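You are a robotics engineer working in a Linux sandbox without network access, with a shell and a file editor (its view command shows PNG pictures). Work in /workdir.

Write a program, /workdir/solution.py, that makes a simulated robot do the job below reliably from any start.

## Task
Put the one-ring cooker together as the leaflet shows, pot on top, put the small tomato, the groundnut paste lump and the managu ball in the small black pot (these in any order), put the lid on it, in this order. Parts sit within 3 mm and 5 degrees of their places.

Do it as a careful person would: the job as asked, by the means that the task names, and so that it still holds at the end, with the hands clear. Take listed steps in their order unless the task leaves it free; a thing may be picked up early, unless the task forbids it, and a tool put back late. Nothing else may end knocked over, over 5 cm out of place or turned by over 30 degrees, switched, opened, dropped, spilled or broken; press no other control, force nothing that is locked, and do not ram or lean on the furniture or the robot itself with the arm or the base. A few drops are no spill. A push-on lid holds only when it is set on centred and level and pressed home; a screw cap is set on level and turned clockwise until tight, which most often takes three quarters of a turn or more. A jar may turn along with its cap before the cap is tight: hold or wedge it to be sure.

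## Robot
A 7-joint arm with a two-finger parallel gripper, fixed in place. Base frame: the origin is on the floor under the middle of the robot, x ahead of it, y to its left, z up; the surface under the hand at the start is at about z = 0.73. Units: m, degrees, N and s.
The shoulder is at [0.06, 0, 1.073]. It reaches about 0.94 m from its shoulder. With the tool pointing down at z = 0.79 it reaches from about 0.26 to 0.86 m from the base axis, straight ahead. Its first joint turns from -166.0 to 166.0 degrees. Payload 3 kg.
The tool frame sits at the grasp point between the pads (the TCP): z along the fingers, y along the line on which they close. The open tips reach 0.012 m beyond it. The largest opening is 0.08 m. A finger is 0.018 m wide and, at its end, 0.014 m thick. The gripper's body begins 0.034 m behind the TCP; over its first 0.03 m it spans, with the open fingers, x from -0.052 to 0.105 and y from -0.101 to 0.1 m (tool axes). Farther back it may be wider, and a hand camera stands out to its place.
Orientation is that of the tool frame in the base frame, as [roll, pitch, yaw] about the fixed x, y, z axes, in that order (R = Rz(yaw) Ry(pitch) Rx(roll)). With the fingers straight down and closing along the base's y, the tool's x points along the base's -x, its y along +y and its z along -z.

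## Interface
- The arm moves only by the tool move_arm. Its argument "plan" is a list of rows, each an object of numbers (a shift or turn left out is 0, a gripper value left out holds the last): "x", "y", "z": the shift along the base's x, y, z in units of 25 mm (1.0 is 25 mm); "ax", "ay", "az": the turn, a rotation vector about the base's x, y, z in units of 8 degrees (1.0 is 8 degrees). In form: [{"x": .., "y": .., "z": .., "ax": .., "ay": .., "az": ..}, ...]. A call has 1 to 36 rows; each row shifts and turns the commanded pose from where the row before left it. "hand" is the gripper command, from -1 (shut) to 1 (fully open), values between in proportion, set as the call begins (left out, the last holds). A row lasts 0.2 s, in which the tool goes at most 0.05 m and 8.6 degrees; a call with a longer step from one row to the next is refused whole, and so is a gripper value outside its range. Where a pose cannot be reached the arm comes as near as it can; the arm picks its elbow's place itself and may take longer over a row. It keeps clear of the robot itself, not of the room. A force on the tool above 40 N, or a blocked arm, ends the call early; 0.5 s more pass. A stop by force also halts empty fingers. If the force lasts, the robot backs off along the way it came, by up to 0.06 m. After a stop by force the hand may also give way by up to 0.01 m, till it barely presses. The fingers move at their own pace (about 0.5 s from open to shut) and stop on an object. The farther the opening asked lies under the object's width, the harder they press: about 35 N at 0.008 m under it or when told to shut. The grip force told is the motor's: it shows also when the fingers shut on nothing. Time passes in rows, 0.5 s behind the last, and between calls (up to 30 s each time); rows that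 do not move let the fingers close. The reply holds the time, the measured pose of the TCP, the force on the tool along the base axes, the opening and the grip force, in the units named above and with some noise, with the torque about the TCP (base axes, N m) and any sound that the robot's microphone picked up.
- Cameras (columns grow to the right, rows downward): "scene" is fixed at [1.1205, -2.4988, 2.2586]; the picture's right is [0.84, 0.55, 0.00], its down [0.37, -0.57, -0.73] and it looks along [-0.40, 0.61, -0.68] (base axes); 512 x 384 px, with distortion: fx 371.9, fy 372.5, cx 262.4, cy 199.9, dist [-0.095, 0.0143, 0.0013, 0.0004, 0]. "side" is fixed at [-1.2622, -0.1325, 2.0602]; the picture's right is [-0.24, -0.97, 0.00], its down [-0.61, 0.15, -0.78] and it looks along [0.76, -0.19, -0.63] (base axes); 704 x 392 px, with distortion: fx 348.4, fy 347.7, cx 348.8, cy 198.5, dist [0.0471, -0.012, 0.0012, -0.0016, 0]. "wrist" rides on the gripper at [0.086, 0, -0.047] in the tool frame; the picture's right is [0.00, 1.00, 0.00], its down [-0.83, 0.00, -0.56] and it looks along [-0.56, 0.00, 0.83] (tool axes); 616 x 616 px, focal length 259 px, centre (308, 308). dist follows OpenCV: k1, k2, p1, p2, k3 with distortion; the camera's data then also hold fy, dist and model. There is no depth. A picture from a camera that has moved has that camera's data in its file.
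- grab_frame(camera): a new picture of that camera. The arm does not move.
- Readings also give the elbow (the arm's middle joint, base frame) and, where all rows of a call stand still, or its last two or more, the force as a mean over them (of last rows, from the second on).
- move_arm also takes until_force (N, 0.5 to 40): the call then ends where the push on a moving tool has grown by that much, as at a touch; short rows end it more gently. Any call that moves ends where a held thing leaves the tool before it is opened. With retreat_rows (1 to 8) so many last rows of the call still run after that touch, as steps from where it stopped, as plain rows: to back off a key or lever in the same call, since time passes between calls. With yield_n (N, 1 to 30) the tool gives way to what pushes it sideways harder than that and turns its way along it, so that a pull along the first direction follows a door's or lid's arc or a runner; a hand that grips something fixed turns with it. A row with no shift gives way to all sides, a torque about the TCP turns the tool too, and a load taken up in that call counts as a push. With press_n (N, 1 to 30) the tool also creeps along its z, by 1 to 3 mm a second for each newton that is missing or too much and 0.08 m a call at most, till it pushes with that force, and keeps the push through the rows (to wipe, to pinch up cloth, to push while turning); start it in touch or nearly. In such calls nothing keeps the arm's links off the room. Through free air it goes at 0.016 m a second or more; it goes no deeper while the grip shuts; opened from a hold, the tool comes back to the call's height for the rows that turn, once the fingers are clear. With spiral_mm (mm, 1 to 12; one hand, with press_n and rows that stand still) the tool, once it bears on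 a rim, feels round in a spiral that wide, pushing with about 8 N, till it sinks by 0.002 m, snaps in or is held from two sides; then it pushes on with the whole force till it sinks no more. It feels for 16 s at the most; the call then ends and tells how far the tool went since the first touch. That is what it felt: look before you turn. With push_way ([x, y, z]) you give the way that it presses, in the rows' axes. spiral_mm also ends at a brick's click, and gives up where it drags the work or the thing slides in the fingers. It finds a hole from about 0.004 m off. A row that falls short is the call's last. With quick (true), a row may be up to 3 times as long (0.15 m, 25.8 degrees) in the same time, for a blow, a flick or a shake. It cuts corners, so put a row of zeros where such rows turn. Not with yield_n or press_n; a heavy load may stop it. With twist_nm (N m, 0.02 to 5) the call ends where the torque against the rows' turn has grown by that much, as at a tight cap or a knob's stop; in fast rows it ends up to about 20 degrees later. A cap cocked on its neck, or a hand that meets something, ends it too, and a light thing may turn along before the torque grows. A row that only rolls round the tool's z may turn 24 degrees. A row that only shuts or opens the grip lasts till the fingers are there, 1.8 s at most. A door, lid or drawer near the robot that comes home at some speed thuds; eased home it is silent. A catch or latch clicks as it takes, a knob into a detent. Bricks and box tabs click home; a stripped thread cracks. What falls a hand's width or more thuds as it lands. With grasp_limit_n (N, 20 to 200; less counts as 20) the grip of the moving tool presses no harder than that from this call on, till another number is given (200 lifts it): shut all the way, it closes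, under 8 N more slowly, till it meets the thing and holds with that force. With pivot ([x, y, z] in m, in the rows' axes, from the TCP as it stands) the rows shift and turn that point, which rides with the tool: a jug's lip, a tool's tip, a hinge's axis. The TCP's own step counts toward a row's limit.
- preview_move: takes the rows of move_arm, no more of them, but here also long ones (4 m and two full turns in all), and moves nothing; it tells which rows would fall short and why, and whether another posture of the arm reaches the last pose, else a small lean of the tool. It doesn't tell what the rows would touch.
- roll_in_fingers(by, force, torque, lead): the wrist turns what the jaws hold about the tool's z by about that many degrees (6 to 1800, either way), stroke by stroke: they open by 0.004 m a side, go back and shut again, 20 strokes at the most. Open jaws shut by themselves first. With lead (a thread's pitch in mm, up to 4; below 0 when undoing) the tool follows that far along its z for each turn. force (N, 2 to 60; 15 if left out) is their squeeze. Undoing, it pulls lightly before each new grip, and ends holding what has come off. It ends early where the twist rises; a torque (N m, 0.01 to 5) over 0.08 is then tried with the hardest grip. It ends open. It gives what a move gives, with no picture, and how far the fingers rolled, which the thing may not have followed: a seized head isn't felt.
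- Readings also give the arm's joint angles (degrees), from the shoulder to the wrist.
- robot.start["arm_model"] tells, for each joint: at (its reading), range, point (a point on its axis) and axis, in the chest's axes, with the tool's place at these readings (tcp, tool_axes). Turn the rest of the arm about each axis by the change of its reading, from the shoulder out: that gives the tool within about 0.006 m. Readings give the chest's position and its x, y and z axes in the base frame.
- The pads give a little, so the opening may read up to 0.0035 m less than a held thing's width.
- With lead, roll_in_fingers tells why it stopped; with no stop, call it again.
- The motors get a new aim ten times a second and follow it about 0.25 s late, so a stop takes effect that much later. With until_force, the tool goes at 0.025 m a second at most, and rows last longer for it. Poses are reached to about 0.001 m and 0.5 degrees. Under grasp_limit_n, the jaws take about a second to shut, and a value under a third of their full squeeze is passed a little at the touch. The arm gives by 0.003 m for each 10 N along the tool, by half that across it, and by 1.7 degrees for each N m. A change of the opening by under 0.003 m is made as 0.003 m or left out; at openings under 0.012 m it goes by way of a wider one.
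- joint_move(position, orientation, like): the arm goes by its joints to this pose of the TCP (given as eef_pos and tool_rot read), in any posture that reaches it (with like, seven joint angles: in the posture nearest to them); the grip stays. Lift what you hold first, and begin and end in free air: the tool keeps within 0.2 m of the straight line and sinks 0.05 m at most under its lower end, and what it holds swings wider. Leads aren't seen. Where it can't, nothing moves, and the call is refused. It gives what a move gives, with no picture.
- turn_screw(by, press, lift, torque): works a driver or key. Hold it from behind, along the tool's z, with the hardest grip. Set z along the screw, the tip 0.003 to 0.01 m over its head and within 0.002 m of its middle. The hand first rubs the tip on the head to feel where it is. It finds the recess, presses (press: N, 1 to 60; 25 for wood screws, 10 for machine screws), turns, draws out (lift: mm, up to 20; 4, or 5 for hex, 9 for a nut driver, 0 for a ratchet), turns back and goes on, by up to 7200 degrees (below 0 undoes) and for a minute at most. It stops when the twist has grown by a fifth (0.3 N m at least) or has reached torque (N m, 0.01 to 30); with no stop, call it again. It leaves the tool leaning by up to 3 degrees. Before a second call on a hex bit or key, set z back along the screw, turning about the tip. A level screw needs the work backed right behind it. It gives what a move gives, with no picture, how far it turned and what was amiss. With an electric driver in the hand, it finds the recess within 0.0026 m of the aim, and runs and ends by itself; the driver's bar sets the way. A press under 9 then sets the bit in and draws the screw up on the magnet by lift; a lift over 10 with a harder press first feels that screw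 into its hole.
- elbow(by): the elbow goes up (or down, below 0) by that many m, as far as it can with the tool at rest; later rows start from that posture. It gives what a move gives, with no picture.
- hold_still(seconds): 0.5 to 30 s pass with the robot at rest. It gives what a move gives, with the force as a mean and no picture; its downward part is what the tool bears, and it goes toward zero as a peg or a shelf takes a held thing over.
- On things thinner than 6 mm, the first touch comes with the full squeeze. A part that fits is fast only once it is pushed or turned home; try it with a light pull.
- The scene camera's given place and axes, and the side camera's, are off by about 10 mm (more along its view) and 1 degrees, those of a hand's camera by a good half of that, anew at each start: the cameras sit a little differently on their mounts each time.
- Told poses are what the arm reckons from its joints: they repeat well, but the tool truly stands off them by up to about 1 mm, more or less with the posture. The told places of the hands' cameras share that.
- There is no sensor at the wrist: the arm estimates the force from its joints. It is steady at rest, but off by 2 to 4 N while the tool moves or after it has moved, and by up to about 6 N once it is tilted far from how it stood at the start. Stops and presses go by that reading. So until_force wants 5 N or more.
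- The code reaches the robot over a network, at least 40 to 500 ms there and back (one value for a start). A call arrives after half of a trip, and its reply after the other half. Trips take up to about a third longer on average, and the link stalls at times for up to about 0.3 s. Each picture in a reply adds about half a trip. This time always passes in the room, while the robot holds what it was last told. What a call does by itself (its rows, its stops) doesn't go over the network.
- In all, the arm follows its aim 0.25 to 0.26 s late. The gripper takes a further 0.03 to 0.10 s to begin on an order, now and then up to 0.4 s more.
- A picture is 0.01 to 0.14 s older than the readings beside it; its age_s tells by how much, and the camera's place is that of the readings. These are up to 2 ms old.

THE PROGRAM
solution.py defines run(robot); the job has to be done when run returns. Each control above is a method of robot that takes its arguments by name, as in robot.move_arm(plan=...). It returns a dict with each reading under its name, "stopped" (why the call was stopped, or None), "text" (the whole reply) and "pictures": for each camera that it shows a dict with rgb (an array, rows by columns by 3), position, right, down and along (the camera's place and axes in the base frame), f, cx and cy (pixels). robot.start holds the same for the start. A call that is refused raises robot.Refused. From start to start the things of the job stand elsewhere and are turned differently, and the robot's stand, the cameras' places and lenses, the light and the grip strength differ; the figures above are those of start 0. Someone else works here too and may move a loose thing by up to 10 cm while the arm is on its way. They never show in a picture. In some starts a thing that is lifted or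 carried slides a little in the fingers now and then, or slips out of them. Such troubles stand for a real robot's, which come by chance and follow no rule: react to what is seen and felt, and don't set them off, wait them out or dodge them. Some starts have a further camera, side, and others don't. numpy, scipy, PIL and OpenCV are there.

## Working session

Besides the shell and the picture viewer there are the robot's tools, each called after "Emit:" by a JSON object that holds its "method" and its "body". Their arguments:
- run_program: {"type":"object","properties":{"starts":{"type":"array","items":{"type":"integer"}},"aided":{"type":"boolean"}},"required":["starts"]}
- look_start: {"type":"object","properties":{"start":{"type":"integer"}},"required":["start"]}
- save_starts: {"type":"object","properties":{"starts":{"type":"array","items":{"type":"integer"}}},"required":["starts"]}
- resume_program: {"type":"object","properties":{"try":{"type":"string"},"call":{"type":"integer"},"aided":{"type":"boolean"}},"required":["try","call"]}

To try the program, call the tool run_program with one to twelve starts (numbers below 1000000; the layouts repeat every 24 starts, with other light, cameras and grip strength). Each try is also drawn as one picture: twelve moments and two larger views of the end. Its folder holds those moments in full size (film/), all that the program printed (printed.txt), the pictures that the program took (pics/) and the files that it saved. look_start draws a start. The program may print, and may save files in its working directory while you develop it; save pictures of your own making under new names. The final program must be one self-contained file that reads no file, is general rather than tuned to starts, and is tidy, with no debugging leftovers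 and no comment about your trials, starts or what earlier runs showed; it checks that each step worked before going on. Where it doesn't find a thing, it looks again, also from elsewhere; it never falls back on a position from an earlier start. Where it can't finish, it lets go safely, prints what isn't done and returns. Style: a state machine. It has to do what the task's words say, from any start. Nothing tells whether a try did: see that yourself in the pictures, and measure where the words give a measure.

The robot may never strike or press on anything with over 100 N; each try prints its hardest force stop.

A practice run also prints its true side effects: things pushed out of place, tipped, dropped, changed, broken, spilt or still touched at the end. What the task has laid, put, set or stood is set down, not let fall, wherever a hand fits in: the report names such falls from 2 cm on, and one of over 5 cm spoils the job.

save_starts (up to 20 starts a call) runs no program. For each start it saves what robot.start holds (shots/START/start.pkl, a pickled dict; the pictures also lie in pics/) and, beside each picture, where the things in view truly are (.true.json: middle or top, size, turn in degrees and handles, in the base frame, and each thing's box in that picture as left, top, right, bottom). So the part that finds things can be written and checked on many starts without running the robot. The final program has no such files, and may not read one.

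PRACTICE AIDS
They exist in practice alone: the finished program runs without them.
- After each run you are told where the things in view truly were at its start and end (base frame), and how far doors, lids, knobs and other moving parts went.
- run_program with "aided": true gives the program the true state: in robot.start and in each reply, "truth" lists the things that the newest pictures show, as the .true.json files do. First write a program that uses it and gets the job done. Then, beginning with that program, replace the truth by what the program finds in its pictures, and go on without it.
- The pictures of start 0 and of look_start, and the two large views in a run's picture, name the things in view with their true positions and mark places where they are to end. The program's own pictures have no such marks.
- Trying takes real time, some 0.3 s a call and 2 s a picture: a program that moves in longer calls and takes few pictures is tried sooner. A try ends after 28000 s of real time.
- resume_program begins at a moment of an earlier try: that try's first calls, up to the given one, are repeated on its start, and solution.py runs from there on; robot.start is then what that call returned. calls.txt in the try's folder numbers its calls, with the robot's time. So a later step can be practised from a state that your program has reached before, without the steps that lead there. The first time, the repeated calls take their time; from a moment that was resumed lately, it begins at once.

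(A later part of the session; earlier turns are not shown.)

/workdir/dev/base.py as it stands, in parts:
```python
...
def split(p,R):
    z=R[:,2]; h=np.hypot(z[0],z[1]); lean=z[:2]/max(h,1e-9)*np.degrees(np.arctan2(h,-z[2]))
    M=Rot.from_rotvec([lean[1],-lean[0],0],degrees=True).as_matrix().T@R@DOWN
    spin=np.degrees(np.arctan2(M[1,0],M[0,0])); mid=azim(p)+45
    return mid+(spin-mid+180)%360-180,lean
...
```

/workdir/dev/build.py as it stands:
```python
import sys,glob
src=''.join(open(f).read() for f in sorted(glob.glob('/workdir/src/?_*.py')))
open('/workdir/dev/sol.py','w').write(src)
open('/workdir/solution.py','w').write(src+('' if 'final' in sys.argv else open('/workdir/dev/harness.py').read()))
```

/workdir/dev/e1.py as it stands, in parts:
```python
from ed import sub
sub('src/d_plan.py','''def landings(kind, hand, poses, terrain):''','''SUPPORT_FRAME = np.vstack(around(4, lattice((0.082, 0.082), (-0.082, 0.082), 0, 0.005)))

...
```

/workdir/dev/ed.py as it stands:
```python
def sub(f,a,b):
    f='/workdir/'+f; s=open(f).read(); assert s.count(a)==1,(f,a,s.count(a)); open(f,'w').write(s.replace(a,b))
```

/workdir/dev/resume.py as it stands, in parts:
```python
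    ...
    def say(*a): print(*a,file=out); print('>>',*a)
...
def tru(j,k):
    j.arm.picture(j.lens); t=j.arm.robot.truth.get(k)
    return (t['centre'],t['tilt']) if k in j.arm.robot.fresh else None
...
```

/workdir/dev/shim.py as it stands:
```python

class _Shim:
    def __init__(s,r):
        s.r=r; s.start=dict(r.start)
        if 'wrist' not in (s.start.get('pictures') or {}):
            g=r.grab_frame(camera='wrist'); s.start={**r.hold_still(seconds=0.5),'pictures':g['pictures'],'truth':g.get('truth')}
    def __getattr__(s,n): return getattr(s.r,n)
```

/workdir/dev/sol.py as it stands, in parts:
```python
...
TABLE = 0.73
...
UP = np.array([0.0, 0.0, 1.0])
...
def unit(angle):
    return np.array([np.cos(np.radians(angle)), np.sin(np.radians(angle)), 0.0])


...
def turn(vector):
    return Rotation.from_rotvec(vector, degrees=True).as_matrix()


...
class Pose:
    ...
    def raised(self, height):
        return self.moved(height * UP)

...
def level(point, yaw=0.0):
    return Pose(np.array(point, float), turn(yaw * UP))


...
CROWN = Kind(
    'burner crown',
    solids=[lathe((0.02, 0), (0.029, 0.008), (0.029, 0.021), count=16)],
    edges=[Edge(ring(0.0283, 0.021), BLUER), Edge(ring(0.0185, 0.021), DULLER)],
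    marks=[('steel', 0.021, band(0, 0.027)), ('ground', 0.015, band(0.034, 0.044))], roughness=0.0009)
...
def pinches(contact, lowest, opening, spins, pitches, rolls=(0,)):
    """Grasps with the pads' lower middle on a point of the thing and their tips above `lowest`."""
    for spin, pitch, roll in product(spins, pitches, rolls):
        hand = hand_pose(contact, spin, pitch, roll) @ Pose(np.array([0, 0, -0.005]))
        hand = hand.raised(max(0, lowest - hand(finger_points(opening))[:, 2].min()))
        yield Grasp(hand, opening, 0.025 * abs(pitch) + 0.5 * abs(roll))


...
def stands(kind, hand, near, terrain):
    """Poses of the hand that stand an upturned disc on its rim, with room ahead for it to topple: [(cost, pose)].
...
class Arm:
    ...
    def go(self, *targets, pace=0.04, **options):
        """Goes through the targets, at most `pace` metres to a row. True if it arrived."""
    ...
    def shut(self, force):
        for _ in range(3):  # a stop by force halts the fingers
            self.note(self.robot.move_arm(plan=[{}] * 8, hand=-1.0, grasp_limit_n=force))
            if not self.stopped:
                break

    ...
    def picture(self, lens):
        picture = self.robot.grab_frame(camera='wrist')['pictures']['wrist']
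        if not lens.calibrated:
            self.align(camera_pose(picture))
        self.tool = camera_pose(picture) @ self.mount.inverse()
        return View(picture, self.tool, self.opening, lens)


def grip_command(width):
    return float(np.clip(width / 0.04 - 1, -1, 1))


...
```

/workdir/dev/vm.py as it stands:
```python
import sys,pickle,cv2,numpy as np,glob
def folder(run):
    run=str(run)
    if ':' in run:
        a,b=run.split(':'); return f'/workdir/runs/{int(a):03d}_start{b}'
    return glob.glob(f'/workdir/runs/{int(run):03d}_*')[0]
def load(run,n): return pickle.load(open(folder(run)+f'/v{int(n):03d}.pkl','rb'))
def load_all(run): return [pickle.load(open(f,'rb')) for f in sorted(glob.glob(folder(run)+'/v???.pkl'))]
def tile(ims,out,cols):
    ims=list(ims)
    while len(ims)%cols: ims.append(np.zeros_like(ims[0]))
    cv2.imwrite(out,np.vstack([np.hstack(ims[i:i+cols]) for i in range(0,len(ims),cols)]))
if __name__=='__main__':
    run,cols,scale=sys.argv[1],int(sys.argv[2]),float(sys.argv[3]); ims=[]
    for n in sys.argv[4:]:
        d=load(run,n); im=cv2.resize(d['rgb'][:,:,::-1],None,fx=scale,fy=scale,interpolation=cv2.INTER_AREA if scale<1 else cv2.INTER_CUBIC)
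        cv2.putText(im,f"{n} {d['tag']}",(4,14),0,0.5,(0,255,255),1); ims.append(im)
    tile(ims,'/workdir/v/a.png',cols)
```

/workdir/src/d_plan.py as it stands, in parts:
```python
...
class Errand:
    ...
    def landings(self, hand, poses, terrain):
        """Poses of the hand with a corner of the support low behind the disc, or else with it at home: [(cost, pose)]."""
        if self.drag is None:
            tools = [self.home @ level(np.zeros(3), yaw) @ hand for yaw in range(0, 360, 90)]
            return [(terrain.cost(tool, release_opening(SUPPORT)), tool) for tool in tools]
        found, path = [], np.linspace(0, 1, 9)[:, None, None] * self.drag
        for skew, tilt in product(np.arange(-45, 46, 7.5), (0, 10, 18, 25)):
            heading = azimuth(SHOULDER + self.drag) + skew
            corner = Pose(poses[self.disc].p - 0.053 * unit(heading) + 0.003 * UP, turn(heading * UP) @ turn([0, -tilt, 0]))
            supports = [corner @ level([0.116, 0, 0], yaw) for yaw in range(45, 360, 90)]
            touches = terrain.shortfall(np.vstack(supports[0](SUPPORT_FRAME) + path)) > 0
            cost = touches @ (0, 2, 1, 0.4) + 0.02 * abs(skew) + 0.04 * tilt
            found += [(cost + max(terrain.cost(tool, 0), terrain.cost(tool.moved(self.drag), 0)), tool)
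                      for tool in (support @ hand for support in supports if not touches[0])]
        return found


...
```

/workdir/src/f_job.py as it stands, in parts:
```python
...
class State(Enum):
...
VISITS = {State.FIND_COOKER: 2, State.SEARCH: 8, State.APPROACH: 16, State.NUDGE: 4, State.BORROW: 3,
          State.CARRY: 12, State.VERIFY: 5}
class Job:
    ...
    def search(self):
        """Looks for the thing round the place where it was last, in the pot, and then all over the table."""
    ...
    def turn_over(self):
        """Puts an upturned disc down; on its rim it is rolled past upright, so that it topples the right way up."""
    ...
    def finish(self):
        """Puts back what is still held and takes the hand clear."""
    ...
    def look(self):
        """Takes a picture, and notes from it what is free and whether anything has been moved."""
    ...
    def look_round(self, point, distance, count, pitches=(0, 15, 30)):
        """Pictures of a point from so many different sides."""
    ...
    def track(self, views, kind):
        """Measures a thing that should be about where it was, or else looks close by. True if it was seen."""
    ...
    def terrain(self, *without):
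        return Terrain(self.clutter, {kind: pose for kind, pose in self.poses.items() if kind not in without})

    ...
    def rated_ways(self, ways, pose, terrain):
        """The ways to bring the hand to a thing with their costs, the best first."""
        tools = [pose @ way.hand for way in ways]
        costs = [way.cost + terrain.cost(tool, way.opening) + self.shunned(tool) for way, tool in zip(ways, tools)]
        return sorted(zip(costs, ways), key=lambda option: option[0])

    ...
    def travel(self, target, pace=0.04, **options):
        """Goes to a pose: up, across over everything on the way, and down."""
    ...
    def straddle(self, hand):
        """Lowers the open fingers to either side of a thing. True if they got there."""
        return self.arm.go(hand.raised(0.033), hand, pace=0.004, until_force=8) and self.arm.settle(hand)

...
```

```bash
cd /workdir/dev; cat > e3.py <<'E'
from ed import sub
f='src/d_plan.py'
sub(f,'''product(np.arange(-45, 46, 7.5), (0, 10, 18, 25)):''','''product(np.arange(-45, 46, 7.5), (0, 8, 15)):''')
sub(f,'''            corner = Pose(poses[self.disc].p - 0.053 * unit(heading) + 0.003 * UP, turn(heading * UP) @ turn([0, -tilt, 0]))
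            supports = [corner @ level([0.116, 0, 0], yaw) for yaw in range(45, 360, 90)]
''','''            corner = level(poses[self.disc].p - 0.045 * unit(heading) + 0.003 * UP, heading)
            supports = [corner @ Pose(np.zeros(3), turn([0, -tilt, 0])) @ level([0.108, 0, 0], yaw)
                        for yaw in range(45, 360, 90)]
''')
E
python3 e3.py; cd ..; dev/lg.sh 97:171 "choose burner cap" "verify burner cap -> CHOOSE" | cut -c1-150 | grep -v "^   \(track\|measure\)"
```

```text
== choose burner cap -> APPROACH cpu0.0
   plan ([17.58, 0.697, 0.75, 140.0, 36.0, -0.0], 0.0, None) cpu2.2
  #61 144.2s n30 h0.8 [0.7248, 0.2117, 0.8506] s122 p35.8 r0.4 w0.0719 g0.0 F[-1.5, 0.8, 0.0]    
  #63 147.0s n7 h0.8 [0.7265, 0.2105, 0.7896] s122 p35.9 r-0.1 w0.0719 g0.0 F[-1.9, 2.3, 0.4]    
== approach burner cap -> GRASP cpu2.7
  #65 150.9s n13 uf8 [0.7255, 0.2111, 0.7494] s122 p35.9 r-0.1 w0.0719 g0.0 F[-1.3, 1.1, -1.4]    
  #66 152.4s n3 h0.487 [0.7254, 0.211, 0.7494] s122 p35.9 r-0.1 w0.06 g0.0 F[-1.3, 1.1, -1.4]    
  #67 155.0s n8 {'hand': -1.0, 'grasp_limit_n': 100} [0.7254, 0.2111, 0.7493] s122 p35.9 r-0.1 w0.0542 g32.2 F[-1.4, 1.1, -1.4]    
== grasp burner cap -> CARRY cpu0.0
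  #68 157.1s n7  [0.7255, 0.2111, 0.7698] s122 p35.9 r-0.1 w0.0542 g32.0 F[-1.5, -0.8, -0.1]    
  #69 159.0s n19  [0.7272, 0.2051, 0.8547] s121 p35.8 r0.0 w0.0 g0.1 F[-0.5, -0.5, 0.8] STOP row 6: the held thing left the tool; the commanded pose i
== carry burner cap -> RECOVER cpu0.1
  #70 160.9s n6  [0.7271, 0.2049, 0.8948] s121 p35.9 r-0.0 w0.0 g24.6 F[-1.8, 0.5, 0.3]    
   held False [0.7281, 0.2028, 0.8745] y-2.1 t0.1 slid [0. 0. 0.] 0.28/57 c0.28 err[36.1, 17.8, 145.0] dy1.9 tt180
== recover burner cap -> LOSS cpu0.2
  #72 163.1s n3 h1.0 [0.7271, 0.2049, 0.8946] s121 p35.9 r-0.0 w0.0795 g0.1 F[-1.8, 0.6, 0.3]    
== loss burner cap -> SEARCH cpu0.0
  #73 166.0s n9  [0.801, 0.1349, 0.9862] s127 p0.1 r0.1 w0.0795 g0.1 F[-1.4, 0.8, -0.2]    
  #75 170.4s n15  [0.6831, 0.115, 0.9855] s51 p-0.4 r0.0 w0.0795 g0.1 F[0.1, 0.5, 0.5]    
  #77 174.8s n15  [0.6311, 0.2262, 0.9857] s-35 p-0.1 r-0.1 w0.0795 g0.2 F[0.0, 3.4, 0.7]    
   locate burner cap False
   locate upturned burner cap True [0.6908, 0.1843, 0.73] y0.0 t0.0 1.00/155 c0.97 
== search upturned burner cap -> APPROACH cpu1.4
   plan ([16.505, 0.655, 0.746, 150.0, 43.0, -0.0], 1.1, None) cpu0.8
  #79 184.1s n32 h0.85 [0.6892, 0.1863, 0.8456] s134 p43.1 r-0.1 w0.0734 g0.0 F[-2.3, 0.3, 0.8]    
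  #81 186.6s n6 h0.85 [0.6889, 0.186, 0.7866] s134 p43.1 r-0.1 w0.0734 g0.1 F[-1.7, 1.4, 0.0]    
== approach upturned burner cap -> GRASP cpu1.3
  #83 190.5s n13 uf8 [0.6892, 0.1858, 0.7466] s133 p43.1 r0.5 w0.0734 g0.2 F[0.3, 0.7, -0.3]    
  #84 191.9s n3  [0.6883, 0.1865, 0.7456] s133 p43.1 r-0.1 w0.0734 g0.0 F[0.2, 0.6, 0.0]    
  #85 193.2s n3  [0.6884, 0.1865, 0.7464] s133 p43.1 r-0.1 w0.0734 g0.0 F[0.4, 0.4, 0.5]    
  #86 194.9s n3 h0.487 [0.6884, 0.1865, 0.7464] s133 p43.1 r-0.1 w0.0594 g0.1 F[0.4, 0.3, 0.5]    
  #87 197.4s n8 {'hand': -1.0, 'grasp_limit_n': 20} [0.6884, 0.1865, 0.7465] s133 p43.1 r-0.1 w0.0545 g18.5 F[0.2, 0.3, 0.5]    
== grasp upturned burner cap -> CARRY cpu0.0
  #88 199.6s n7  [0.6882, 0.1862, 0.766] s133 p43.1 r-0.1 w0.0545 g18.7 F[-1.6, 1.7, -1.5]    
  #89 204.5s n18  [0.7159, 0.2391, 0.8148] s120 p-30.2 r0.1 w0.0545 g18.1 F[0.9, 0.8, -0.7]   el34 
  #90 205.9s n0 {'by': 0.2} [0.7163, 0.2391, 0.8147] s120 p-30.2 r0.1 w0.0545 g18.8 F[-0.9, 0.9, -0.6]   el20 
== carry upturned burner cap -> TURN_OVER cpu0.6
  #91 207.5s n10 {'until_force': 12} [0.7165, 0.2391, 0.7946] s120 p-30.1 r0.2 w0.0368 g0.2 F[1.0, -0.6, 0.6] STOP row 5: the held thing left the tool
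== turn_over upturned burner cap -> RECOVER cpu0.0
  #92 209.4s n6  [0.7165, 0.2389, 0.8348] s120 p-30.0 r0.3 w0.0 g24.9 F[0.5, 0.7, 0.9]    
   held False [0.7047, 0.2478, 0.8268] y-9.9 t73.1 slid [0. 0. 0.] 0.24/58 c0.01 
== recover upturned burner cap -> LOSS cpu0.2
  #94 211.8s n3 h1.0 [0.7164, 0.239, 0.8347] s120 p-30.0 r0.3 w0.0795 g0.0 F[0.4, 0.7, 0.9]    
== loss upturned burner cap -> SEARCH cpu0.0
  #95 214.7s n9  [0.7832, 0.1858, 0.9855] s127 p-0.2 r-0.1 w0.0795 g0.0 F[-2.1, 0.7, 0.9]    
  #97 219.1s n15  [0.6651, 0.1568, 0.9856] s51 p0.0 r0.3 w0.0795 g0.0 F[-1.0, 0.2, 0.2]    
  #99 223.5s n15  [0.6073, 0.2643, 0.9857] s-35 p0.1 r-0.2 w0.0795 g0.0 F[-0.3, 0.3, 1.8]    
   locate burner cap False
   locate upturned burner cap True [0.6723, 0.2633, 0.73] y-0.0 t0.0 1.00/150 c0.98 
== search upturned burner cap -> APPROACH cpu1.6
   plan ([23.036, 0.669, 0.746, -30.0, 43.0, 0.0], 1.62, None) cpu1.1
  #101 229.2s n13 h0.85 [0.6755, 0.2615, 0.8467] s-53 p42.8 r0.1 w0.0734 g0.0 F[-2.0, 0.1, 0.6]    
  #103 231.9s n7 h0.85 [0.6762, 0.262, 0.786] s-53 p42.8 r0.1 w0.0734 g0.0 F[-1.0, -1.5, 0.3]    
== approach upturned burner cap -> GRASP cpu1.6
  #105 236.0s n13 uf8 [0.6764, 0.262, 0.7455] s-53 p43.3 r0.1 w0.0734 g0.0 F[-1.1, 1.3, 1.7]    
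  #106 237.4s n3  [0.6769, 0.2621, 0.7465] s-53 p43.3 r0.1 w0.0734 g0.1 F[-1.5, -0.4, 0.8]    
  #107 239.7s n3 h0.487 [0.6769, 0.2621, 0.7466] s-53 p43.3 r0.1 w0.0586 g0.1 F[-1.5, -0.5, 0.8]    
  #108 242.2s n8 {'hand': -1.0, 'grasp_limit_n': 20} [0.6769, 0.2621, 0.7465] s-53 p43.3 r0.1 w0.0545 g18.4 F[-1.5, -0.5, 0.8]    
== grasp upturned burner cap -> CARRY cpu0.0
  #109 244.3s n7  [0.6772, 0.2623, 0.7667] s-53 p43.2 r-0.0 w0.0249 g0.1 F[0.0, -2.3, 0.9] STOP row 6: the held thing left the tool; the commanded pos
== carry upturned burner cap -> RECOVER cpu0.0
  #110 246.3s n6  [0.677, 0.2623, 0.807] s-53 p43.2 r-0.0 w0.0 g0.0 F[-0.8, 0.3, 0.6]    
  #112 249.2s n8 {'hand': -1.0, 'grasp_limit_n': 20} [0.6769, 0.2623, 0.8068] s-53 p43.2 r-0.0 w0.0 g0.1 F[-0.9, 0.3, 0.6]    
   held False [0.6736, 0.2635, 0.7904] y0.1 t0.3 slid [0. 0. 0.] 0.29/58 c0.66 
== recover upturned burner cap -> LOSS cpu0.2
  #113 251.1s n3 h1.0 [0.6769, 0.2623, 0.8068] s-53 p43.2 r-0.0 w0.08 g0.1 F[-0.8, 0.2, 0.5]    
== loss upturned burner cap -> SEARCH cpu0.0
  #114 254.4s n11  [0.595, 0.3237, 0.9861] s-68 p-0.1 r0.2 w0.08 g0.0 F[-2.2, 0.2, -2.3]    
  #116 258.8s n15  [0.5959, 0.2018, 0.986] s18 p-0.2 r-0.1 w0.08 g0.1 F[-1.9, 0.9, 0.5]    
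  #118 263.1s n15  [0.7138, 0.173, 0.986] s99 p0.2 r0.0 w0.08 g0.0 F[-0.8, 2.2, 0.0]    
   locate burner cap False
   locate upturned burner cap True [0.6686, 0.2685, 0.73] y-0.0 t0.0 1.00/150 c0.97 
== search upturned burner cap -> APPROACH cpu1.7
   plan ([23.604, 0.668, 0.746, -20.0, 43.0, 0.0], 3.28, None) cpu1.0
  #120 271.7s n28 h0.85 [0.6724, 0.2672, 0.8462] s-44 p43.0 r0.4 w0.0739 g0.0 F[-1.2, 0.4, -1.7]    
  #122 274.3s n6 h0.85 [0.6722, 0.2678, 0.7868] s-44 p42.9 r-0.1 w0.0739 g0.1 F[-1.3, 0.3, 0.2]    
== approach upturned burner cap -> GRASP cpu1.6
  #124 278.3s n13 uf8 [0.6727, 0.268, 0.7461] s-44 p42.9 r-0.1 w0.0739 g0.0 F[-0.4, 0.9, -0.5]    
  #125 280.1s n3 h0.487 [0.6728, 0.2681, 0.7461] s-44 p43.2 r-0.2 w0.0597 g0.1 F[-2.4, 1.1, 1.0]    
  #126 282.6s n8 {'hand': -1.0, 'grasp_limit_n': 20} [0.6728, 0.2682, 0.7461] s-44 p43.2 r-0.2 w0.0545 g18.5 F[-2.4, 1.1, 1.1]    
== grasp upturned burner cap -> CARRY cpu0.0
  #127 284.8s n7  [0.6729, 0.268, 0.7659] s-43 p43.2 r-0.2 w0.0545 g18.5 F[-1.0, 0.9, 0.3]    
  #128 288.3s n16  [0.7564, 0.2596, 0.8147] s-41 p-5.0 r-0.3 w0.0325 g0.0 F[-1.3, -0.1, -0.5] STOP row 11: the held thing left the tool; the commanded
== carry upturned burner cap -> RECOVER cpu0.6
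  #129 290.2s n6  [0.7561, 0.2596, 0.8544] s-41 p-5.2 r-0.4 w0.0 g25.3 F[-0.2, 0.5, 0.4]    
   held False [0.7648, 0.2558, 0.8407] y-0.3 t48.1 slid [0. 0. 0.] 0.03/59 c0.04 
== recover upturned burner cap -> LOSS cpu0.2
  #131 292.6s n3 h1.0 [0.7561, 0.2596, 0.8543] s-41 p-5.2 r-0.4 w0.08 g0.1 F[-0.2, 0.5, 0.4]    
== loss upturned burner cap -> SEARCH cpu0.0
  #132 295.5s n9  [0.6759, 0.2981, 0.9859] s-51 p0.1 r-0.1 w0.08 g0.1 F[-2.7, 0.5, -0.5]    
  #134 299.9s n15  [0.7013, 0.1802, 0.9857] s34 p0.1 r0.1 w0.08 g0.2 F[-2.1, 1.4, 0.1]    
  #136 304.5s n16  [0.7876, 0.2255, 1.0043] s108 p15.0 r0.3 w0.08 g0.1 F[-2.5, 2.0, 0.0]    
   locate burner cap False
   locate upturned burner cap True [0.7466, 0.2543, 0.73] y0.0 t0.0 1.00/153 c0.97 
== search upturned burner cap -> APPROACH cpu1.6
   plan ([20.057, 0.733, 0.746, -60.0, 43.0, 0.0], 0.41, None) cpu0.9
  #138 314.2s n33 h0.85 [0.7491, 0.2512, 0.8474] s-80 p42.9 r0.0 w0.0739 g0.0 F[-1.3, 1.6, 0.2]    
  #140 317.0s n7 h0.85 [0.7491, 0.2517, 0.7867] s-80 p42.9 r0.0 w0.0739 g0.0 F[-0.8, -0.2, 0.1]    
== approach upturned burner cap -> GRASP cpu1.5
  #142 321.1s n13 uf8 [0.7494, 0.2516, 0.7461] s-80 p43.3 r0.2 w0.0739 g0.1 F[0.2, 0.1, -1.8]    
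  #143 323.3s n3 h0.487 [0.7494, 0.2516, 0.7462] s-80 p43.3 r0.2 w0.0589 g0.0 F[0.2, 0.0, -1.8]    
  #144 325.9s n8 {'hand': -1.0, 'grasp_limit_n': 20} [0.7494, 0.2516, 0.7462] s-80 p43.3 r0.2 w0.0545 g18.2 F[0.2, 0.2, -1.8]    
== grasp upturned burner cap -> CARRY cpu0.0
  #145 328.1s n7  [0.749, 0.2515, 0.7656] s-80 p43.3 r0.2 w0.0545 g18.7 F[-0.3, -0.5, -1.6]    
  #146 332.2s n14  [0.7605, 0.2106, 0.8148] s-77 p-30.1 r-0.1 w0.0545 g18.4 F[-3.0, 0.4, -1.5]   el-37 
  #147 333.9s n0 {'by': 0.2} [0.761, 0.2105, 0.8153] s-77 p-30.1 r-0.1 w0.0545 g18.7 F[-2.5, 1.4, -1.7]   el-11 
== carry upturned burner cap -> TURN_OVER cpu0.6
  #148 336.7s n10 {'until_force': 12} [0.7599, 0.2104, 0.7764] s-77 p-30.1 r-0.1 w0.0545 g18.6 F[-2.4, -0.4, -1.0]    
  #149 340.8s n23 uf5 [0.7597, 0.2105, 0.7637] s-77 p-30.1 r-0.1 w0.0545 g18.3 F[-2.2, 0.0, -0.2] STOP row 17: touch
  #150 342.4s n4 {'press_n': 15} [0.761, 0.211, 0.7633] s-77 p-30.4 r-0.3 w0.0545 g18.3 F[-3.6, -1.9, 14.3]    
  #151 345.5s n12 {'until_force': 20, 'press_n': 15} [0.7483, 0.2327, 0.7467] s-79 p-30.2 r-0.2 w0.0545 g18.7 F[-2.1, 2.0, 1.5]    
  #152 347.1s n3 h0.738 [0.7475, 0.2314, 0.7454] s-78 p-29.8 r0.1 w0.0696 g0.1 F[-1.8, 1.0, 0.2]    
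  #153 350.1s n11  [0.7479, 0.2321, 0.8257] s-78 p-29.8 r0.1 w0.0696 g0.1 F[-2.1, 0.0, -2.4]    
== turn_over upturned burner cap -> SEARCH cpu0.0
  #154 353.5s n11  [0.6957, 0.267, 0.9865] s-67 p-0.1 r0.1 w0.0696 g0.1 F[-1.9, 0.5, -1.1]    
  #156 357.9s n15  [0.6809, 0.1473, 0.9863] s17 p-0.3 r0.1 w0.0696 g0.1 F[-2.3, 1.8, 1.2]    
  #158 362.2s n15  [0.7935, 0.1009, 0.9859] s98 p0.2 r-0.3 w0.0696 g0.0 F[-2.1, 1.4, -0.5]    
  #159 363.7s n0 {'by': 0.2} [0.7939, 0.1017, 0.9866] s98 p0.1 r-0.3 w0.0696 g0.0 F[-2.7, 0.7, 0.3]   el4 
   locate burner cap True [0.7497, 0.2265, 0.73] y0.0 t0.0 1.00/151 c0.97 err[-0.3, -0.5, 0.5] dy-2.0 tt0
== search burner cap -> APPROACH cpu1.4
   plan ([18.179, 0.726, 0.747, 0.0, 0.0, 0.0], 0.0, None) cpu2.5
  #161 371.7s n19 h0.8 [0.7508, 0.227, 0.8471] s-18 p-0.1 r0.5 w0.0725 g0.0 F[-1.9, 0.0, -1.6]    
  #163 374.4s n7 h0.8 [0.7497, 0.2271, 0.7867] s-18 p0.3 r-0.1 w0.0725 g0.1 F[-1.7, 0.7, -0.4]    
== approach burner cap -> GRASP cpu3.0
  #165 378.3s n13 uf8 [0.7507, 0.2269, 0.7459] s-18 p-0.2 r0.2 w0.0725 g0.1 F[-0.8, 0.0, -1.7]    
  #166 379.7s n3  [0.7507, 0.227, 0.7469] s-18 p0.2 r-0.1 w0.0725 g0.1 F[-1.4, 1.8, -1.3]    
  #167 381.4s n3 h0.487 [0.7508, 0.2271, 0.747] s-18 p0.2 r-0.1 w0.0594 g0.0 F[-1.3, 1.7, -1.4]    
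  #168 383.8s n8 {'hand': -1.0, 'grasp_limit_n': 100} [0.7508, 0.2271, 0.747] s-18 p0.2 r-0.1 w0.0545 g31.8 F[-1.4, 1.7, -1.4]    
== grasp burner cap -> CARRY cpu0.0
  #169 385.9s n7  [0.7503, 0.2269, 0.7664] s-18 p0.2 r-0.1 w0.0545 g32.1 F[-1.8, 0.6, -1.9]    
  #170 390.6s n19  [0.7503, -0.019, 0.8739] s1 p-0.0 r-0.2 w0.0545 g31.8 F[-2.0, 1.0, -0.2]    
== carry burner cap -> LINE_UP cpu0.2
   held True [0.7493, -0.0193, 0.8575] y-0.2 t0.3 slid [ 0.4  0.  -0.4] 0.84/51 c0.90 err[-0.8, -0.4, -0.0] dy-2.2 tt0
== line_up burner cap -> SET_DOWN cpu0.2
  #172 394.0s n10 {'until_force': 12} [0.7518, -0.0201, 0.8345] s1 p-0.0 r-0.2 w0.0545 g32.1 F[-1.0, 1.3, -0.4]    
  #173 395.4s n3  [0.7511, -0.0199, 0.8344] s1 p0.2 r0.2 w0.0545 g32.3 F[-1.2, 0.4, 0.6]    
  #174 398.9s n23 uf5 [0.7515, -0.0192, 0.8257] s1 p0.2 r0.2 w0.0545 g32.3 F[-1.3, 1.1, -0.2] STOP row 14: touch
  #175 400.3s n3 h0.738 [0.7511, -0.0201, 0.8255] s1 p0.2 r0.2 w0.0693 g0.0 F[-0.6, 0.3, -0.5]    
  #176 402.9s n9  [0.7513, -0.0203, 0.8553] s1 p0.2 r0.2 w0.0693 g0.1 F[-1.3, 1.7, -0.6]    
  #177 404.7s n5  [0.7511, -0.0195, 0.9152] s1 p0.2 r0.2 w0.0693 g0.1 F[-1.0, 0.8, 0.0]    
== set_down burner cap -> VERIFY cpu0.0
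  #178 406.3s n3  [0.7481, -0.0196, 0.9001] s0 p0.1 r0.2 w0.0693 g0.0 F[-1.9, -1.3, -0.1]    
  #180 410.7s n15  [0.7499, -0.0226, 0.9008] s75 p-0.2 r-0.1 w0.0693 g0.1 F[-2.9, 2.5, 1.2]    
   seated burner cap True [ 0.7  0.  -0. ] [0.7505, -0.02, 0.806] y-0.3 t0.0
== verify burner cap -> CHOOSE cpu0.8
```

```bash
cd /workdir/dev; cat > t_pitch.py <<'E'
import glob,re,collections
rows=[]
for d in sorted(glob.glob('/workdir/runs/*_start*')):
    n=int(d.split('/')[-1][:3])
    if n not in (57,67,73,84,97,98,100): continue
    L=open(d+'/log.txt',errors='ignore').read().split('\n'); cur=None; ev=[]
    for i,l in enumerate(L):
        m=re.match(r'== grasp (.*) -> CARRY',l)
        if m:
            p=next(re.search(r' p(-?[\d.]+) r.* g([\d.]+)',x) for x in L[i::-1] if re.search(r' p(-?[\d.]+) r',x))
            cur=[m.group(1),round(float(p.group(1))),float(p.group(2)),'ok',0]; ev.append(cur)
        m=re.search(r'held True.*slid \[(.*?)\]',l)
        if m and cur: cur[4]=max(cur[4],max(abs(float(x)) for x in m.group(1).split()))
        if l.startswith('== loss') and cur: cur[3]='LOST'
    trouble=[e for e in ev if e[3]=='LOST' or (e[4]>2.0 and e[0] not in('tomato','managu ball','groundnut paste','pot'))]
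    if trouble: print(d.split('/')[-1],[(e[0][-9:],e[1],e[3] if e[3]=='LOST' else e[4]) for e in trouble],'| fine:',[(e[0][-5:],e[1]) for e in ev if e not in trouble and ('cap' in e[0] or 'crown' in e[0])])
    rows+=[(bool(trouble),*e) for e in ev]
C=collections.defaultdict(lambda:[0,0])
for t,k,p,g,o,s in rows:
    if 'cap' in k or 'crown' in k:
        c=C[k,abs(p)>=28]; c[0]+=1; c[1]+=o=='LOST'
print(sorted(C.items()))
E
python3 t_pitch.py
```

```text
057_start121 [('pot', 0, 'LOST'), ('nagu ball', 0, 'LOST')] | fine: [('crown', 15), ('r cap', 0)]
057_start123 [('lid', 0, 2.1)] | fine: [('crown', -8), ('r cap', 0)]
057_start125 [('nut paste', 0, 'LOST'), ('nut paste', 0, 'LOST')] | fine: [('crown', 0), ('r cap', 36)]
057_start127 [('urner cap', -15, 'LOST'), ('pot', 0, 'LOST'), ('nagu ball', 0, 'LOST')] | fine: [('crown', 43), ('r cap', 43)]
057_start129 [('n support', 0, 'LOST')] | fine: [('crown', 43), ('r cap', 0)]
057_start130 [('ner crown', 0, 'LOST'), ('n support', 0, 9.7), ('lid', -15, 'LOST')] | fine: [('crown', 22), ('r cap', 36)]
057_start131 [('nut paste', 0, 'LOST')] | fine: [('crown', 36), ('r cap', 0)]
067_start138 [('lid', 43, 2.3)] | fine: [('crown', -15), ('r cap', 36)]
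067_start142 [('urner cap', 36, 'LOST')] | fine: [('crown', 29), ('r cap', 36)]
073_start147 [('n support', 0, 2.6), ('pot', 0, 'LOST'), ('pot', 0, 'LOST'), ('nagu ball', 0, 'LOST')] | fine: [('crown', 22), ('r cap', 0)]
073_start148 [('n support', 0, 2.5)] | fine: [('crown', 36), ('r cap', 29)]
073_start151 [('ner crown', 43, 7.0), ('lid', -8, 'LOST')] | fine: [('r cap', -15)]
073_start160 [('urner cap', -8, 'LOST')] | fine: [('crown', -8), ('r cap', 43), ('r cap', 0)]
073_start165 [('nagu ball', 0, 'LOST')] | fine: [('crown', 15), ('r cap', -15)]
084_start153 [('ner crown', 36, 'LOST')] | fine: [('crown', -8), ('r cap', 29)]
084_start155 [('nagu ball', 8, 'LOST')] | fine: [('crown', 36), ('r cap', -15)]
084_start156 [('n support', 0, 92.5)] | fine: [('crown', 36), ('r cap', 42)]
084_start159 [('n support', 0, 2.3)] | fine: [('crown', 29), ('r cap', 0)]
084_start162 [('n support', 0, 3.2)] | fine: [('crown', -15), ('r cap', 36)]
084_start168 [('n support', 0, 'LOST'), ('nagu ball', 8, 'LOST')] | fine: [('crown', 36), ('r cap', 36)]
097_start166 [('urner cap', 36, 2.8)] | fine: [('crown', 0)]
097_start169 [('n support', 0, 3.4)] | fine: [('crown', -15), ('r cap', 22)]
097_start170 [('urner cap', 36, 3.7)] | fine: [('crown', -8)]
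097_start171 [('ner crown', -8, 'LOST'), ('urner cap', 36, 'LOST'), ('urner cap', 43, 'LOST'), ('urner cap', 43, 'LOST'), ('urner cap', 43, 'LOST')] | fine: [('crown', 29), ('r cap', 43), ('r cap', 0)]
097_start175 [('ner crown', -8, 'LOST')] | fine: [('crown', -8), ('r cap', -15)]
097_start176 [('urner cap', -15, 'LOST')] | fine: [('crown', -15), ('r cap', 29)]
097_start177 [('ner crown', 36, 'LOST')] | fine: [('crown', 43), ('r cap', 0)]
097_start178 [('urner cap', 36, 'LOST')] | fine: [('crown', -15), ('r cap', 36)]
098_start188 [('n support', 0, 3.5)] | fine: [('crown', -8), ('r cap', -15)]
098_start190 [('ner crown', 29, 'LOST'), ('lid', -8, 'LOST')] | fine: [('crown', 29), ('r cap', 36)]
100_start180 [('ner crown', 36, 'LOST'), ('n support', 0, 'LOST')] | fine: [('crown', -15), ('r cap', 36)]
100_start190 [('n support', 0, 3.0)] | fine: [('crown', 29), ('r cap', 22)]
[(('burner cap', False), [44, 3]), (('burner cap', True), [38, 3]), (('burner crown', False), [49, 3]), (('burner crown', True), [38, 4]), (('upturned burner cap', True), [5, 3])]
```

```bash
cd /workdir/dev; grep -a -n "== survey" -B3 ../runs/098_start188/log.txt | head -3 | cut -c1-100; grep -a "^  #" ../runs/098_start188/log.txt | sed -n 19,26p | cut -c1-90; cat > p_flip.py <<'E'

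def machine(j,state,say):
    n=len(j.done)
    while state is not State.END and len(j.done)==n:
        j.visits[state,j.kind]+=1
        if j.visits[state,j.kind]>VISITS.get(state,np.inf): state=State.FINISH
        state=getattr(j,state.name.lower())()
    say('done',len(j.done),{f'{s.name}:{k.name if k else ""}':n for (s,k),n in j.visits.items() if s in VISITS or s in(State.SEARCH,State.RECOVER,State.NUDGE)})
def probe(j,say):
    a=j.arm
    for attempt in range(3):
        j.track([j.look_round(j.poses[CROWN].p,0.25,1)[0]],CROWN)
        t=j.terrain(CROWN); pose=j.poses[CROWN]
        j.way=j.rated_ways([*pinches((0,0,0.0145),0.004,0.074,range(0,360,10),(43,50))],pose,t)[0][1]
        j.travel((pose@j.way.hand).raised(0.05),hand=grip_command(0.074)); j.track([j.look()],CROWN)
        hand=j.poses[CROWN]@j.way.hand; j.straddle(hand); a.shut(20); j.grip=j.way.grip
        a.go(a.tool.raised(0.03)); c,g=min(stands(CROWN,j.way.hand,pose.p,t),key=lambda o:o[0])
        j.travel(g.raised(0.05)); j.goal=g; j.turn_over()
        for v in j.look_round(j.poses[CROWN].p,0.25,1): pass
        r=tru(j,CROWN); say(r)
        if r and r[1]>170: break
        if r: j.poses[CROWN]=level([*r[0][:2],TABLE])
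    machine(j,State.SEARCH,say)
    j.finish(); a.picture(j.lens)
E
python3 resume.py 98:188 0 p_flip.py
```

```text
26-   locate tomato True [0.5405, 0.1591, 0.738] y0.0 t0.0 0.96/226 c0.81 err[-1.5, 1.1, 0.2] dy0.0 
27-   locate groundnut paste True [0.5685, 0.0017, 0.738] y-0.0 t0.0 1.00/206 c0.94 err[-1.5, 0.7, -
28-   locate lid True [0.795, -0.1485, 0.73] y-0.0 t0.0 0.99/572 c0.91 err[-1.0, 0.5, -0.5] dy4.0 tt
  #19 PIC
  #20 53.8s n9 {'hand': 0.85} [0.6855, 0.2917, 0.8498] s-75 p-7.7 r-0.2 w0.074 g0.1 F[0.0,
  #21 PIC
  #22 56.2s n6 {'hand': 0.85} [0.6865, 0.2914, 0.7903] s-75 p-8.0 r0.2 w0.074 g0.2 F[-1.4,
  #23 PIC
  #24 60.0s n13 {'until_force': 8} [0.6862, 0.2918, 0.75] s-75 p-7.6 r-0.1 w0.074 g0.1 F[-
  #25 61.4s n3 {'hand': 0.55} [0.6862, 0.2918, 0.7501] s-75 p-7.6 r-0.1 w0.0622 g0.1 F[-1.
  #26 63.9s n8 {'hand': -1.0, 'grasp_limit_n': 100} [0.6862, 0.2919, 0.7497] s-75 p-7.6 r-
```

Emit:
{"method": "resume_program", "body": {"try": "098_start188", "call": 18, "aided": true}}

```text
start 188: the program ran to its end; ended at 525 s after 207 calls; force stops 0; side effects: ml high tipped; ml high was pushed out of place; picture: runs/101_start188/film.png
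truly, at the start (base frame, m): burner crown middle [0.687, 0.291, 0.74], turned 147.0 degrees; little burner cap middle [0.793, 0.352, 0.737], turned 59.0 degrees; square pan support middle [0.463, 0.347, 0.753], turned 118.0 degrees; small black pot middle [0.553, -0.189, 0.769], turned -53.0 degrees; small tomato middle [0.542, 0.158, 0.757], turned 30.0 degrees; pot top [0.553, -0.189, 0.734], turned -53.0 degrees; groundnut paste lump middle [0.57, 0.001, 0.755], turned -80.0 degrees; managu ball middle [0.556, 0.081, 0.758], turned -80.0 degrees; steel pot lid middle [0.796, -0.149, 0.75], turned -94.0 degrees; prep board middle [0.556, 0.08, 0.734], turned -80.0 degrees
truly, at the end (base frame, m): burner crown middle [0.687, 0.324, 0.759], turned -1.0 degrees; little burner cap middle [0.795, 0.353, 0.737], turned 59.0 degrees; square pan support middle [0.463, 0.347, 0.753], turned 118.0 degrees; small black pot middle [0.553, -0.189, 0.769], turned -53.0 degrees; small tomato middle [0.542, 0.158, 0.757], turned 30.0 degrees; pot top [0.553, -0.189, 0.734], turned -53.0 degrees; groundnut paste lump middle [0.57, 0.001, 0.755], turned -80.0 degrees; managu ball middle [0.556, 0.081, 0.758], turned -80.0 degrees; steel pot lid middle [0.796, -0.149, 0.75], turned -94.0 degrees; prep board middle [0.556, 0.08, 0.734], turned -80.0 degrees
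([0.749, 0.319, 0.74], 0)
([0.695, 0.318, 0.759], 90)
([0.687, 0.324, 0.759], 90)
done 0 {'SEARCH:burner crown': 1, 'APPROACH:upturned burner crown': 2, 'CARRY:upturned burner crown': 1, 'SEARCH:upturned burner crown': 9}
```

```bash
cd /workdir; grep -a -v "^  #" runs/101_start188/log.txt | cut -c1-160 | sed -n 1,60p
```

```text
   locate pot False
   track burner crown True [0.6855, 0.2919, 0.73] y-0.0 t0.0 1.00/117 c0.86 err[-1.5, 0.9, 0.5] dy3.0 tt0
   track burner crown True [0.6855, 0.2911, 0.73] y-0.0 t0.0 0.97/157 c0.75 err[-1.5, 0.1, 0.5] dy3.0 tt0
== turn_over burner crown -> SEARCH cpu0.0
>> ([0.749, 0.319, 0.74], 0)
   track burner crown True [0.7481, 0.3197, 0.73] y0.0 t0.0 0.98/117 c0.85 err[-0.9, 0.7, 0.5] dy-6.0 tt0
   track burner crown True [0.7485, 0.3194, 0.73] y-0.0 t0.0 0.94/157 c0.62 err[-0.5, 0.4, 0.5] dy-6.0 tt0
== turn_over burner crown -> SEARCH cpu0.0
>> ([0.695, 0.318, 0.759], 90)
   locate burner crown False
   track burner crown True [0.6973, 0.3186, 0.73] y-0.0 t0.0 0.72/116 c0.28 err[2.3, 0.6, -18.5] dy1.0 tt90
   locate burner crown False
   track burner crown False [0.6973, 0.3186, 0.73] y-0.0 t0.0 0.24/157 c0.33 err[2.3, 0.6, -18.5] dy1.0 tt90
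== turn_over burner crown -> SEARCH cpu0.0
>> ([0.687, 0.324, 0.759], 90)
   locate burner crown False
   locate upturned burner crown True [0.5648, 0.5152, 0.7344] y0.1 t9.2 0.78/144 c0.63 
== search upturned burner crown -> APPROACH cpu1.8
   plan ([45.753, 0.72, 0.751, 222.831, 36.874, -7.498], 0.75, None) cpu0.8
   locate upturned burner crown True [0.5636, 0.515, 0.73] y0.0 t0.0 1.00/91 c0.74 
   track upturned burner crown True [0.5636, 0.515, 0.73] y0.0 t0.0 1.00/91 c0.74 
== approach upturned burner crown -> APPROACH cpu1.1
   plan ([45.671, 0.717, 0.746, 220.0, 43.0, 0.0], 1.32, None) cpu0.8
   track upturned burner crown True [0.5638, 0.5154, 0.73] y-0.0 t0.0 1.00/94 c0.78 
   track upturned burner crown True [0.5637, 0.5153, 0.73] y-0.0 t0.0 1.00/95 c0.69 
== approach upturned burner crown -> GRASP cpu1.4
== grasp upturned burner crown -> CARRY cpu0.0
== carry upturned burner crown -> TURN_OVER cpu0.5
== turn_over upturned burner crown -> SEARCH cpu0.0
   locate burner crown False
   locate upturned burner crown False
   locate burner crown False
   locate upturned burner crown False
== search upturned burner crown -> SEARCH cpu3.9
   locate burner crown False
   locate upturned burner crown False
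== search upturned burner crown -> SEARCH cpu2.2
   locate burner crown False
   locate upturned burner crown False
== search upturned burner crown -> SEARCH cpu2.3
   locate burner crown False
   locate upturned burner crown False
== search upturned burner crown -> SEARCH cpu2.2
   locate burner crown False
   locate upturned burner crown False
== search upturned burner crown -> SEARCH cpu2.3
   locate burner crown False
   locate upturned burner crown False
== search upturned burner crown -> SEARCH cpu2.5
   locate burner crown False
   locate upturned burner crown False
== search upturned burner crown -> SEARCH cpu2.5
   locate burner crown False
   locate upturned burner crown False
== search upturned burner crown -> SEARCH cpu2.2
== finish upturned burner crown -> END cpu0.0
>> done 0 {'SEARCH:burner crown': 1, 'APPROACH:upturned burner crown': 2, 'CARRY:upturned burner crown': 1, 'SEARCH:upturned burner crown': 9}
== finish upturned burner crown -> END cpu0.0
```

```bash
cd /workdir; grep -a "^  #" runs/101_start188/log.txt | sed -n 1,64p | grep -v PIC | cut -c1-150
```

```text
  #1 42.3s n10  [0.6504, 0.3331, 0.8896] s-79 p0.2 r0.2 w0.0799 g0.1 F[-0.2, -1.8, -0.1]    
  #3 51.7s n36 {'hand': 0.85} [0.6837, 0.2936, 0.7966] s125 p43.2 r0.0 w0.074 g0.1 F[-0.8, -2.9, 0.6]    
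  #4 52.6s n1 {'hand': 0.85} [0.6838, 0.2937, 0.7967] s125 p43.2 r0.0 w0.074 g0.1 F[-0.7, -2.9, 0.6]    
  #6 56.9s n15 {'until_force': 8} [0.6839, 0.2923, 0.7491] s125 p43.1 r-0.0 w0.074 g0.1 F[-0.3, -3.0, 1.0]    
  #7 58.2s n3  [0.6828, 0.2925, 0.7492] s125 p43.1 r0.0 w0.074 g0.1 F[-1.4, -1.7, -0.1]    
  #8 61.1s n8 {'hand': -1.0, 'grasp_limit_n': 20} [0.6827, 0.2924, 0.7491] s125 p43.1 r0.0 w0.0573 g17.1 F[-1.4, -1.8, -0.2]    
  #9 62.5s n3  [0.6831, 0.2925, 0.7795] s125 p43.1 r0.0 w0.0573 g16.7 F[-0.2, -3.8, -2.3]    
  #10 70.5s n34  [0.7037, 0.316, 0.8138] s-26 p-30.3 r0.1 w0.0573 g16.1 F[-1.1, -3.2, -0.6]    
  #11 71.8s n0 {'by': 0.2} [0.7037, 0.3168, 0.8141] s-26 p-30.3 r0.0 w0.0573 g16.9 F[-0.9, -1.5, -1.2]   el-7 
  #12 74.5s n10 {'until_force': 12} [0.7053, 0.3168, 0.7751] s-26 p-30.2 r0.2 w0.0573 g15.8 F[-1.3, -2.7, 0.7]    
  #13 75.8s n3  [0.7055, 0.317, 0.7762] s-26 p-29.7 r0.2 w0.0573 g16.3 F[0.2, -0.6, -1.4]    
  #14 79.4s n23 {'until_force': 5} [0.7054, 0.3172, 0.7659] s-26 p-29.6 r0.2 w0.0573 g16.1 F[-2.1, -3.0, -0.7] STOP stopped in row 14: the force on th
  #15 80.9s n4 {'press_n': 15} [0.7074, 0.3163, 0.7614] s-26 p-30.1 r0.2 w0.057 g15.7 F[0.6, -5.3, 10.7]    
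  #16 84.0s n12 {'until_force': 20, 'press_n': 15} [0.683, 0.3177, 0.7498] s-27 p-30.1 r-0.4 w0.0562 g16.2 F[-1.3, -6.9, 13.2]    
  #17 86.1s n3 {'hand': 0.8} [0.6829, 0.3177, 0.7498] s-27 p-30.1 r-0.4 w0.0722 g0.0 F[-0.5, -4.7, -0.7]    
  #18 89.0s n11  [0.6803, 0.3171, 0.8212] s-27 p-29.8 r0.1 w0.0722 g0.0 F[0.6, -3.6, -3.2]    
  #19 91.8s n9  [0.6682, 0.3215, 0.9169] s-32 p0.1 r-0.3 w0.0722 g0.0 F[-0.9, -2.6, -0.7]    
  #22 94.4s n4  [0.695, 0.3231, 0.8894] s-32 p0.0 r0.2 w0.0722 g0.0 F[-1.8, -1.1, -1.2]    
  #24 103.2s n36 {'hand': 0.85} [0.7459, 0.319, 0.7999] s165 p42.9 r-0.0 w0.0722 g0.0 F[-0.5, -3.0, 0.3]    
  #26 107.7s n16 {'until_force': 8} [0.7459, 0.3181, 0.7488] s165 p42.9 r-0.0 w0.0722 g0.1 F[-1.9, -4.5, 0.4]    
  #27 109.0s n3  [0.746, 0.3181, 0.7489] s165 p42.9 r-0.0 w0.0722 g0.0 F[-1.8, -4.6, 0.4]    
  #28 110.3s n3  [0.745, 0.3179, 0.749] s165 p42.9 r-0.0 w0.0722 g0.0 F[-1.9, -4.7, -0.6]    
  #29 113.2s n8 {'hand': -1.0, 'grasp_limit_n': 20} [0.7452, 0.3186, 0.7487] s165 p43.4 r0.2 w0.0573 g17.5 F[-2.3, -4.5, -2.3]    
  #30 114.6s n3  [0.745, 0.3183, 0.7786] s165 p43.4 r0.3 w0.0573 g16.6 F[-3.3, -2.6, -2.7]    
  #31 123.0s n36  [0.7071, 0.3177, 0.8132] s-18 p-27.2 r-0.1 w0.0573 g16.3 F[-0.7, -2.1, -1.6]    
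  #32 124.5s n4  [0.7055, 0.3185, 0.8138] s-26 p-30.1 r-0.3 w0.0573 g16.3 F[-1.5, -2.2, -3.2]    
  #33 125.9s n0 {'by': 0.2} [0.706, 0.318, 0.8138] s-26 p-30.1 r-0.4 w0.0573 g17.0 F[-1.4, -1.7, -0.7]   el-7 
  #34 128.6s n10 {'until_force': 12} [0.704, 0.3171, 0.7757] s-26 p-30.1 r0.2 w0.0573 g16.7 F[-0.6, -3.1, 1.5]    
  #35 129.9s n3  [0.705, 0.3171, 0.7756] s-26 p-30.1 r0.2 w0.0573 g16.6 F[-0.4, -3.6, 1.3]    
  #36 134.0s n23 {'until_force': 5} [0.7053, 0.3176, 0.7643] s-26 p-30.1 r0.2 w0.0573 g16.6 F[-0.9, -2.1, -1.1] STOP stopped in row 17: the force on t
  #37 135.5s n4 {'press_n': 15} [0.7072, 0.3171, 0.7592] s-26 p-30.5 r0.1 w0.057 g15.7 F[1.5, -2.8, 12.0]    
  #38 138.6s n12 {'until_force': 20, 'press_n': 15} [0.6829, 0.3182, 0.7562] s-27 p-30.6 r-0.1 w0.0573 g16.3 F[0.8, -3.3, 13.4]    
  #39 140.6s n3 {'hand': 0.8} [0.6826, 0.3184, 0.7562] s-27 p-30.6 r-0.1 w0.0722 g0.1 F[-1.0, -2.2, -1.0]    
  #40 143.4s n11  [0.6809, 0.3174, 0.8282] s-27 p-30.1 r0.0 w0.0722 g0.1 F[-1.2, -3.6, -0.9]    
  #41 146.3s n9  [0.6678, 0.3218, 0.9149] s-32 p0.1 r0.3 w0.0722 g0.0 F[0.1, -0.6, -2.4]    
  #44 149.0s n4  [0.6404, 0.3207, 0.8902] s-32 p0.1 r-0.2 w0.0722 g0.1 F[-0.4, -1.1, -1.0]    
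  #46 155.8s n27 {'hand': 0.85} [0.6958, 0.3212, 0.7985] s94 p42.8 r0.1 w0.0751 g0.1 F[-1.3, -2.2, -1.2]    
  #48 160.1s n15 {'until_force': 8} [0.6968, 0.3199, 0.7493] s93 p43.0 r0.5 w0.0751 g0.1 F[-1.2, -1.6, 2.3]    
  #49 161.4s n3  [0.6957, 0.3206, 0.7494] s93 p43.2 r-0.2 w0.0751 g0.1 F[-0.2, -2.6, 1.1]    
  #50 162.7s n3  [0.6957, 0.3217, 0.7484] s93 p42.8 r-0.0 w0.0751 g0.1 F[0.0, -2.4, -0.1]    
  #51 164.0s n3  [0.6958, 0.3208, 0.749] s93 p43.1 r-0.2 w0.0751 g0.0 F[-1.5, -1.8, 2.1]    
  #52 167.9s n8 {'hand': -1.0, 'grasp_limit_n': 20} [0.6958, 0.3209, 0.749] s93 p43.1 r-0.2 w0.0204 g18.2 F[-1.4, -1.7, 2.0]    
  #53 169.2s n3  [0.6956, 0.3215, 0.7789] s93 p43.1 r-0.2 w0.0204 g18.6 F[1.1, -3.7, -1.3]    
  #54 176.4s n30  [0.7063, 0.3156, 0.8149] s-26 p-29.9 r0.1 w0.0204 g17.7 F[-2.2, -2.4, -2.3]    
  #55 179.1s n10 {'until_force': 12} [0.7046, 0.3175, 0.7756] s-27 p-29.9 r0.0 w0.0204 g17.5 F[-2.2, -2.7, -0.3]    
  #56 182.6s n23 {'until_force': 5} [0.7046, 0.3176, 0.765] s-27 p-29.9 r0.0 w0.0204 g17.4 F[-1.4, -1.8, 2.2] STOP stopped in row 14: the force on the
  #57 184.1s n4 {'press_n': 15} [0.7052, 0.3176, 0.7589] s-27 p-30.1 r-0.2 w0.0192 g14.7 F[-0.1, -3.2, 4.7]    
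  #58 187.2s n12 {'until_force': 20, 'press_n': 15} [0.6847, 0.319, 0.7556] s-28 p-30.7 r-0.9 w0.0129 g15.2 F[4.7, -3.7, 14.4]    
  #59 189.4s n3 {'hand': 0.8} [0.6847, 0.3191, 0.7556] s-28 p-30.7 r-1.0 w0.0722 g0.0 F[-2.5, -3.0, -2.6]    
  #60 192.3s n11  [0.6803, 0.3177, 0.8252] s-27 p-29.9 r0.0 w0.0722 g0.2 F[-2.5, -2.4, -1.6]    
  #61 195.2s n9  [0.6678, 0.3219, 0.9159] s-33 p-0.1 r-0.2 w0.0722 g0.0 F[0.3, -2.9, -0.5]    
  #64 198.4s n7  [0.5871, 0.327, 0.9862] s-34 p0.0 r0.2 w0.0722 g0.1 F[0.4, -0.9, -1.6]    
```

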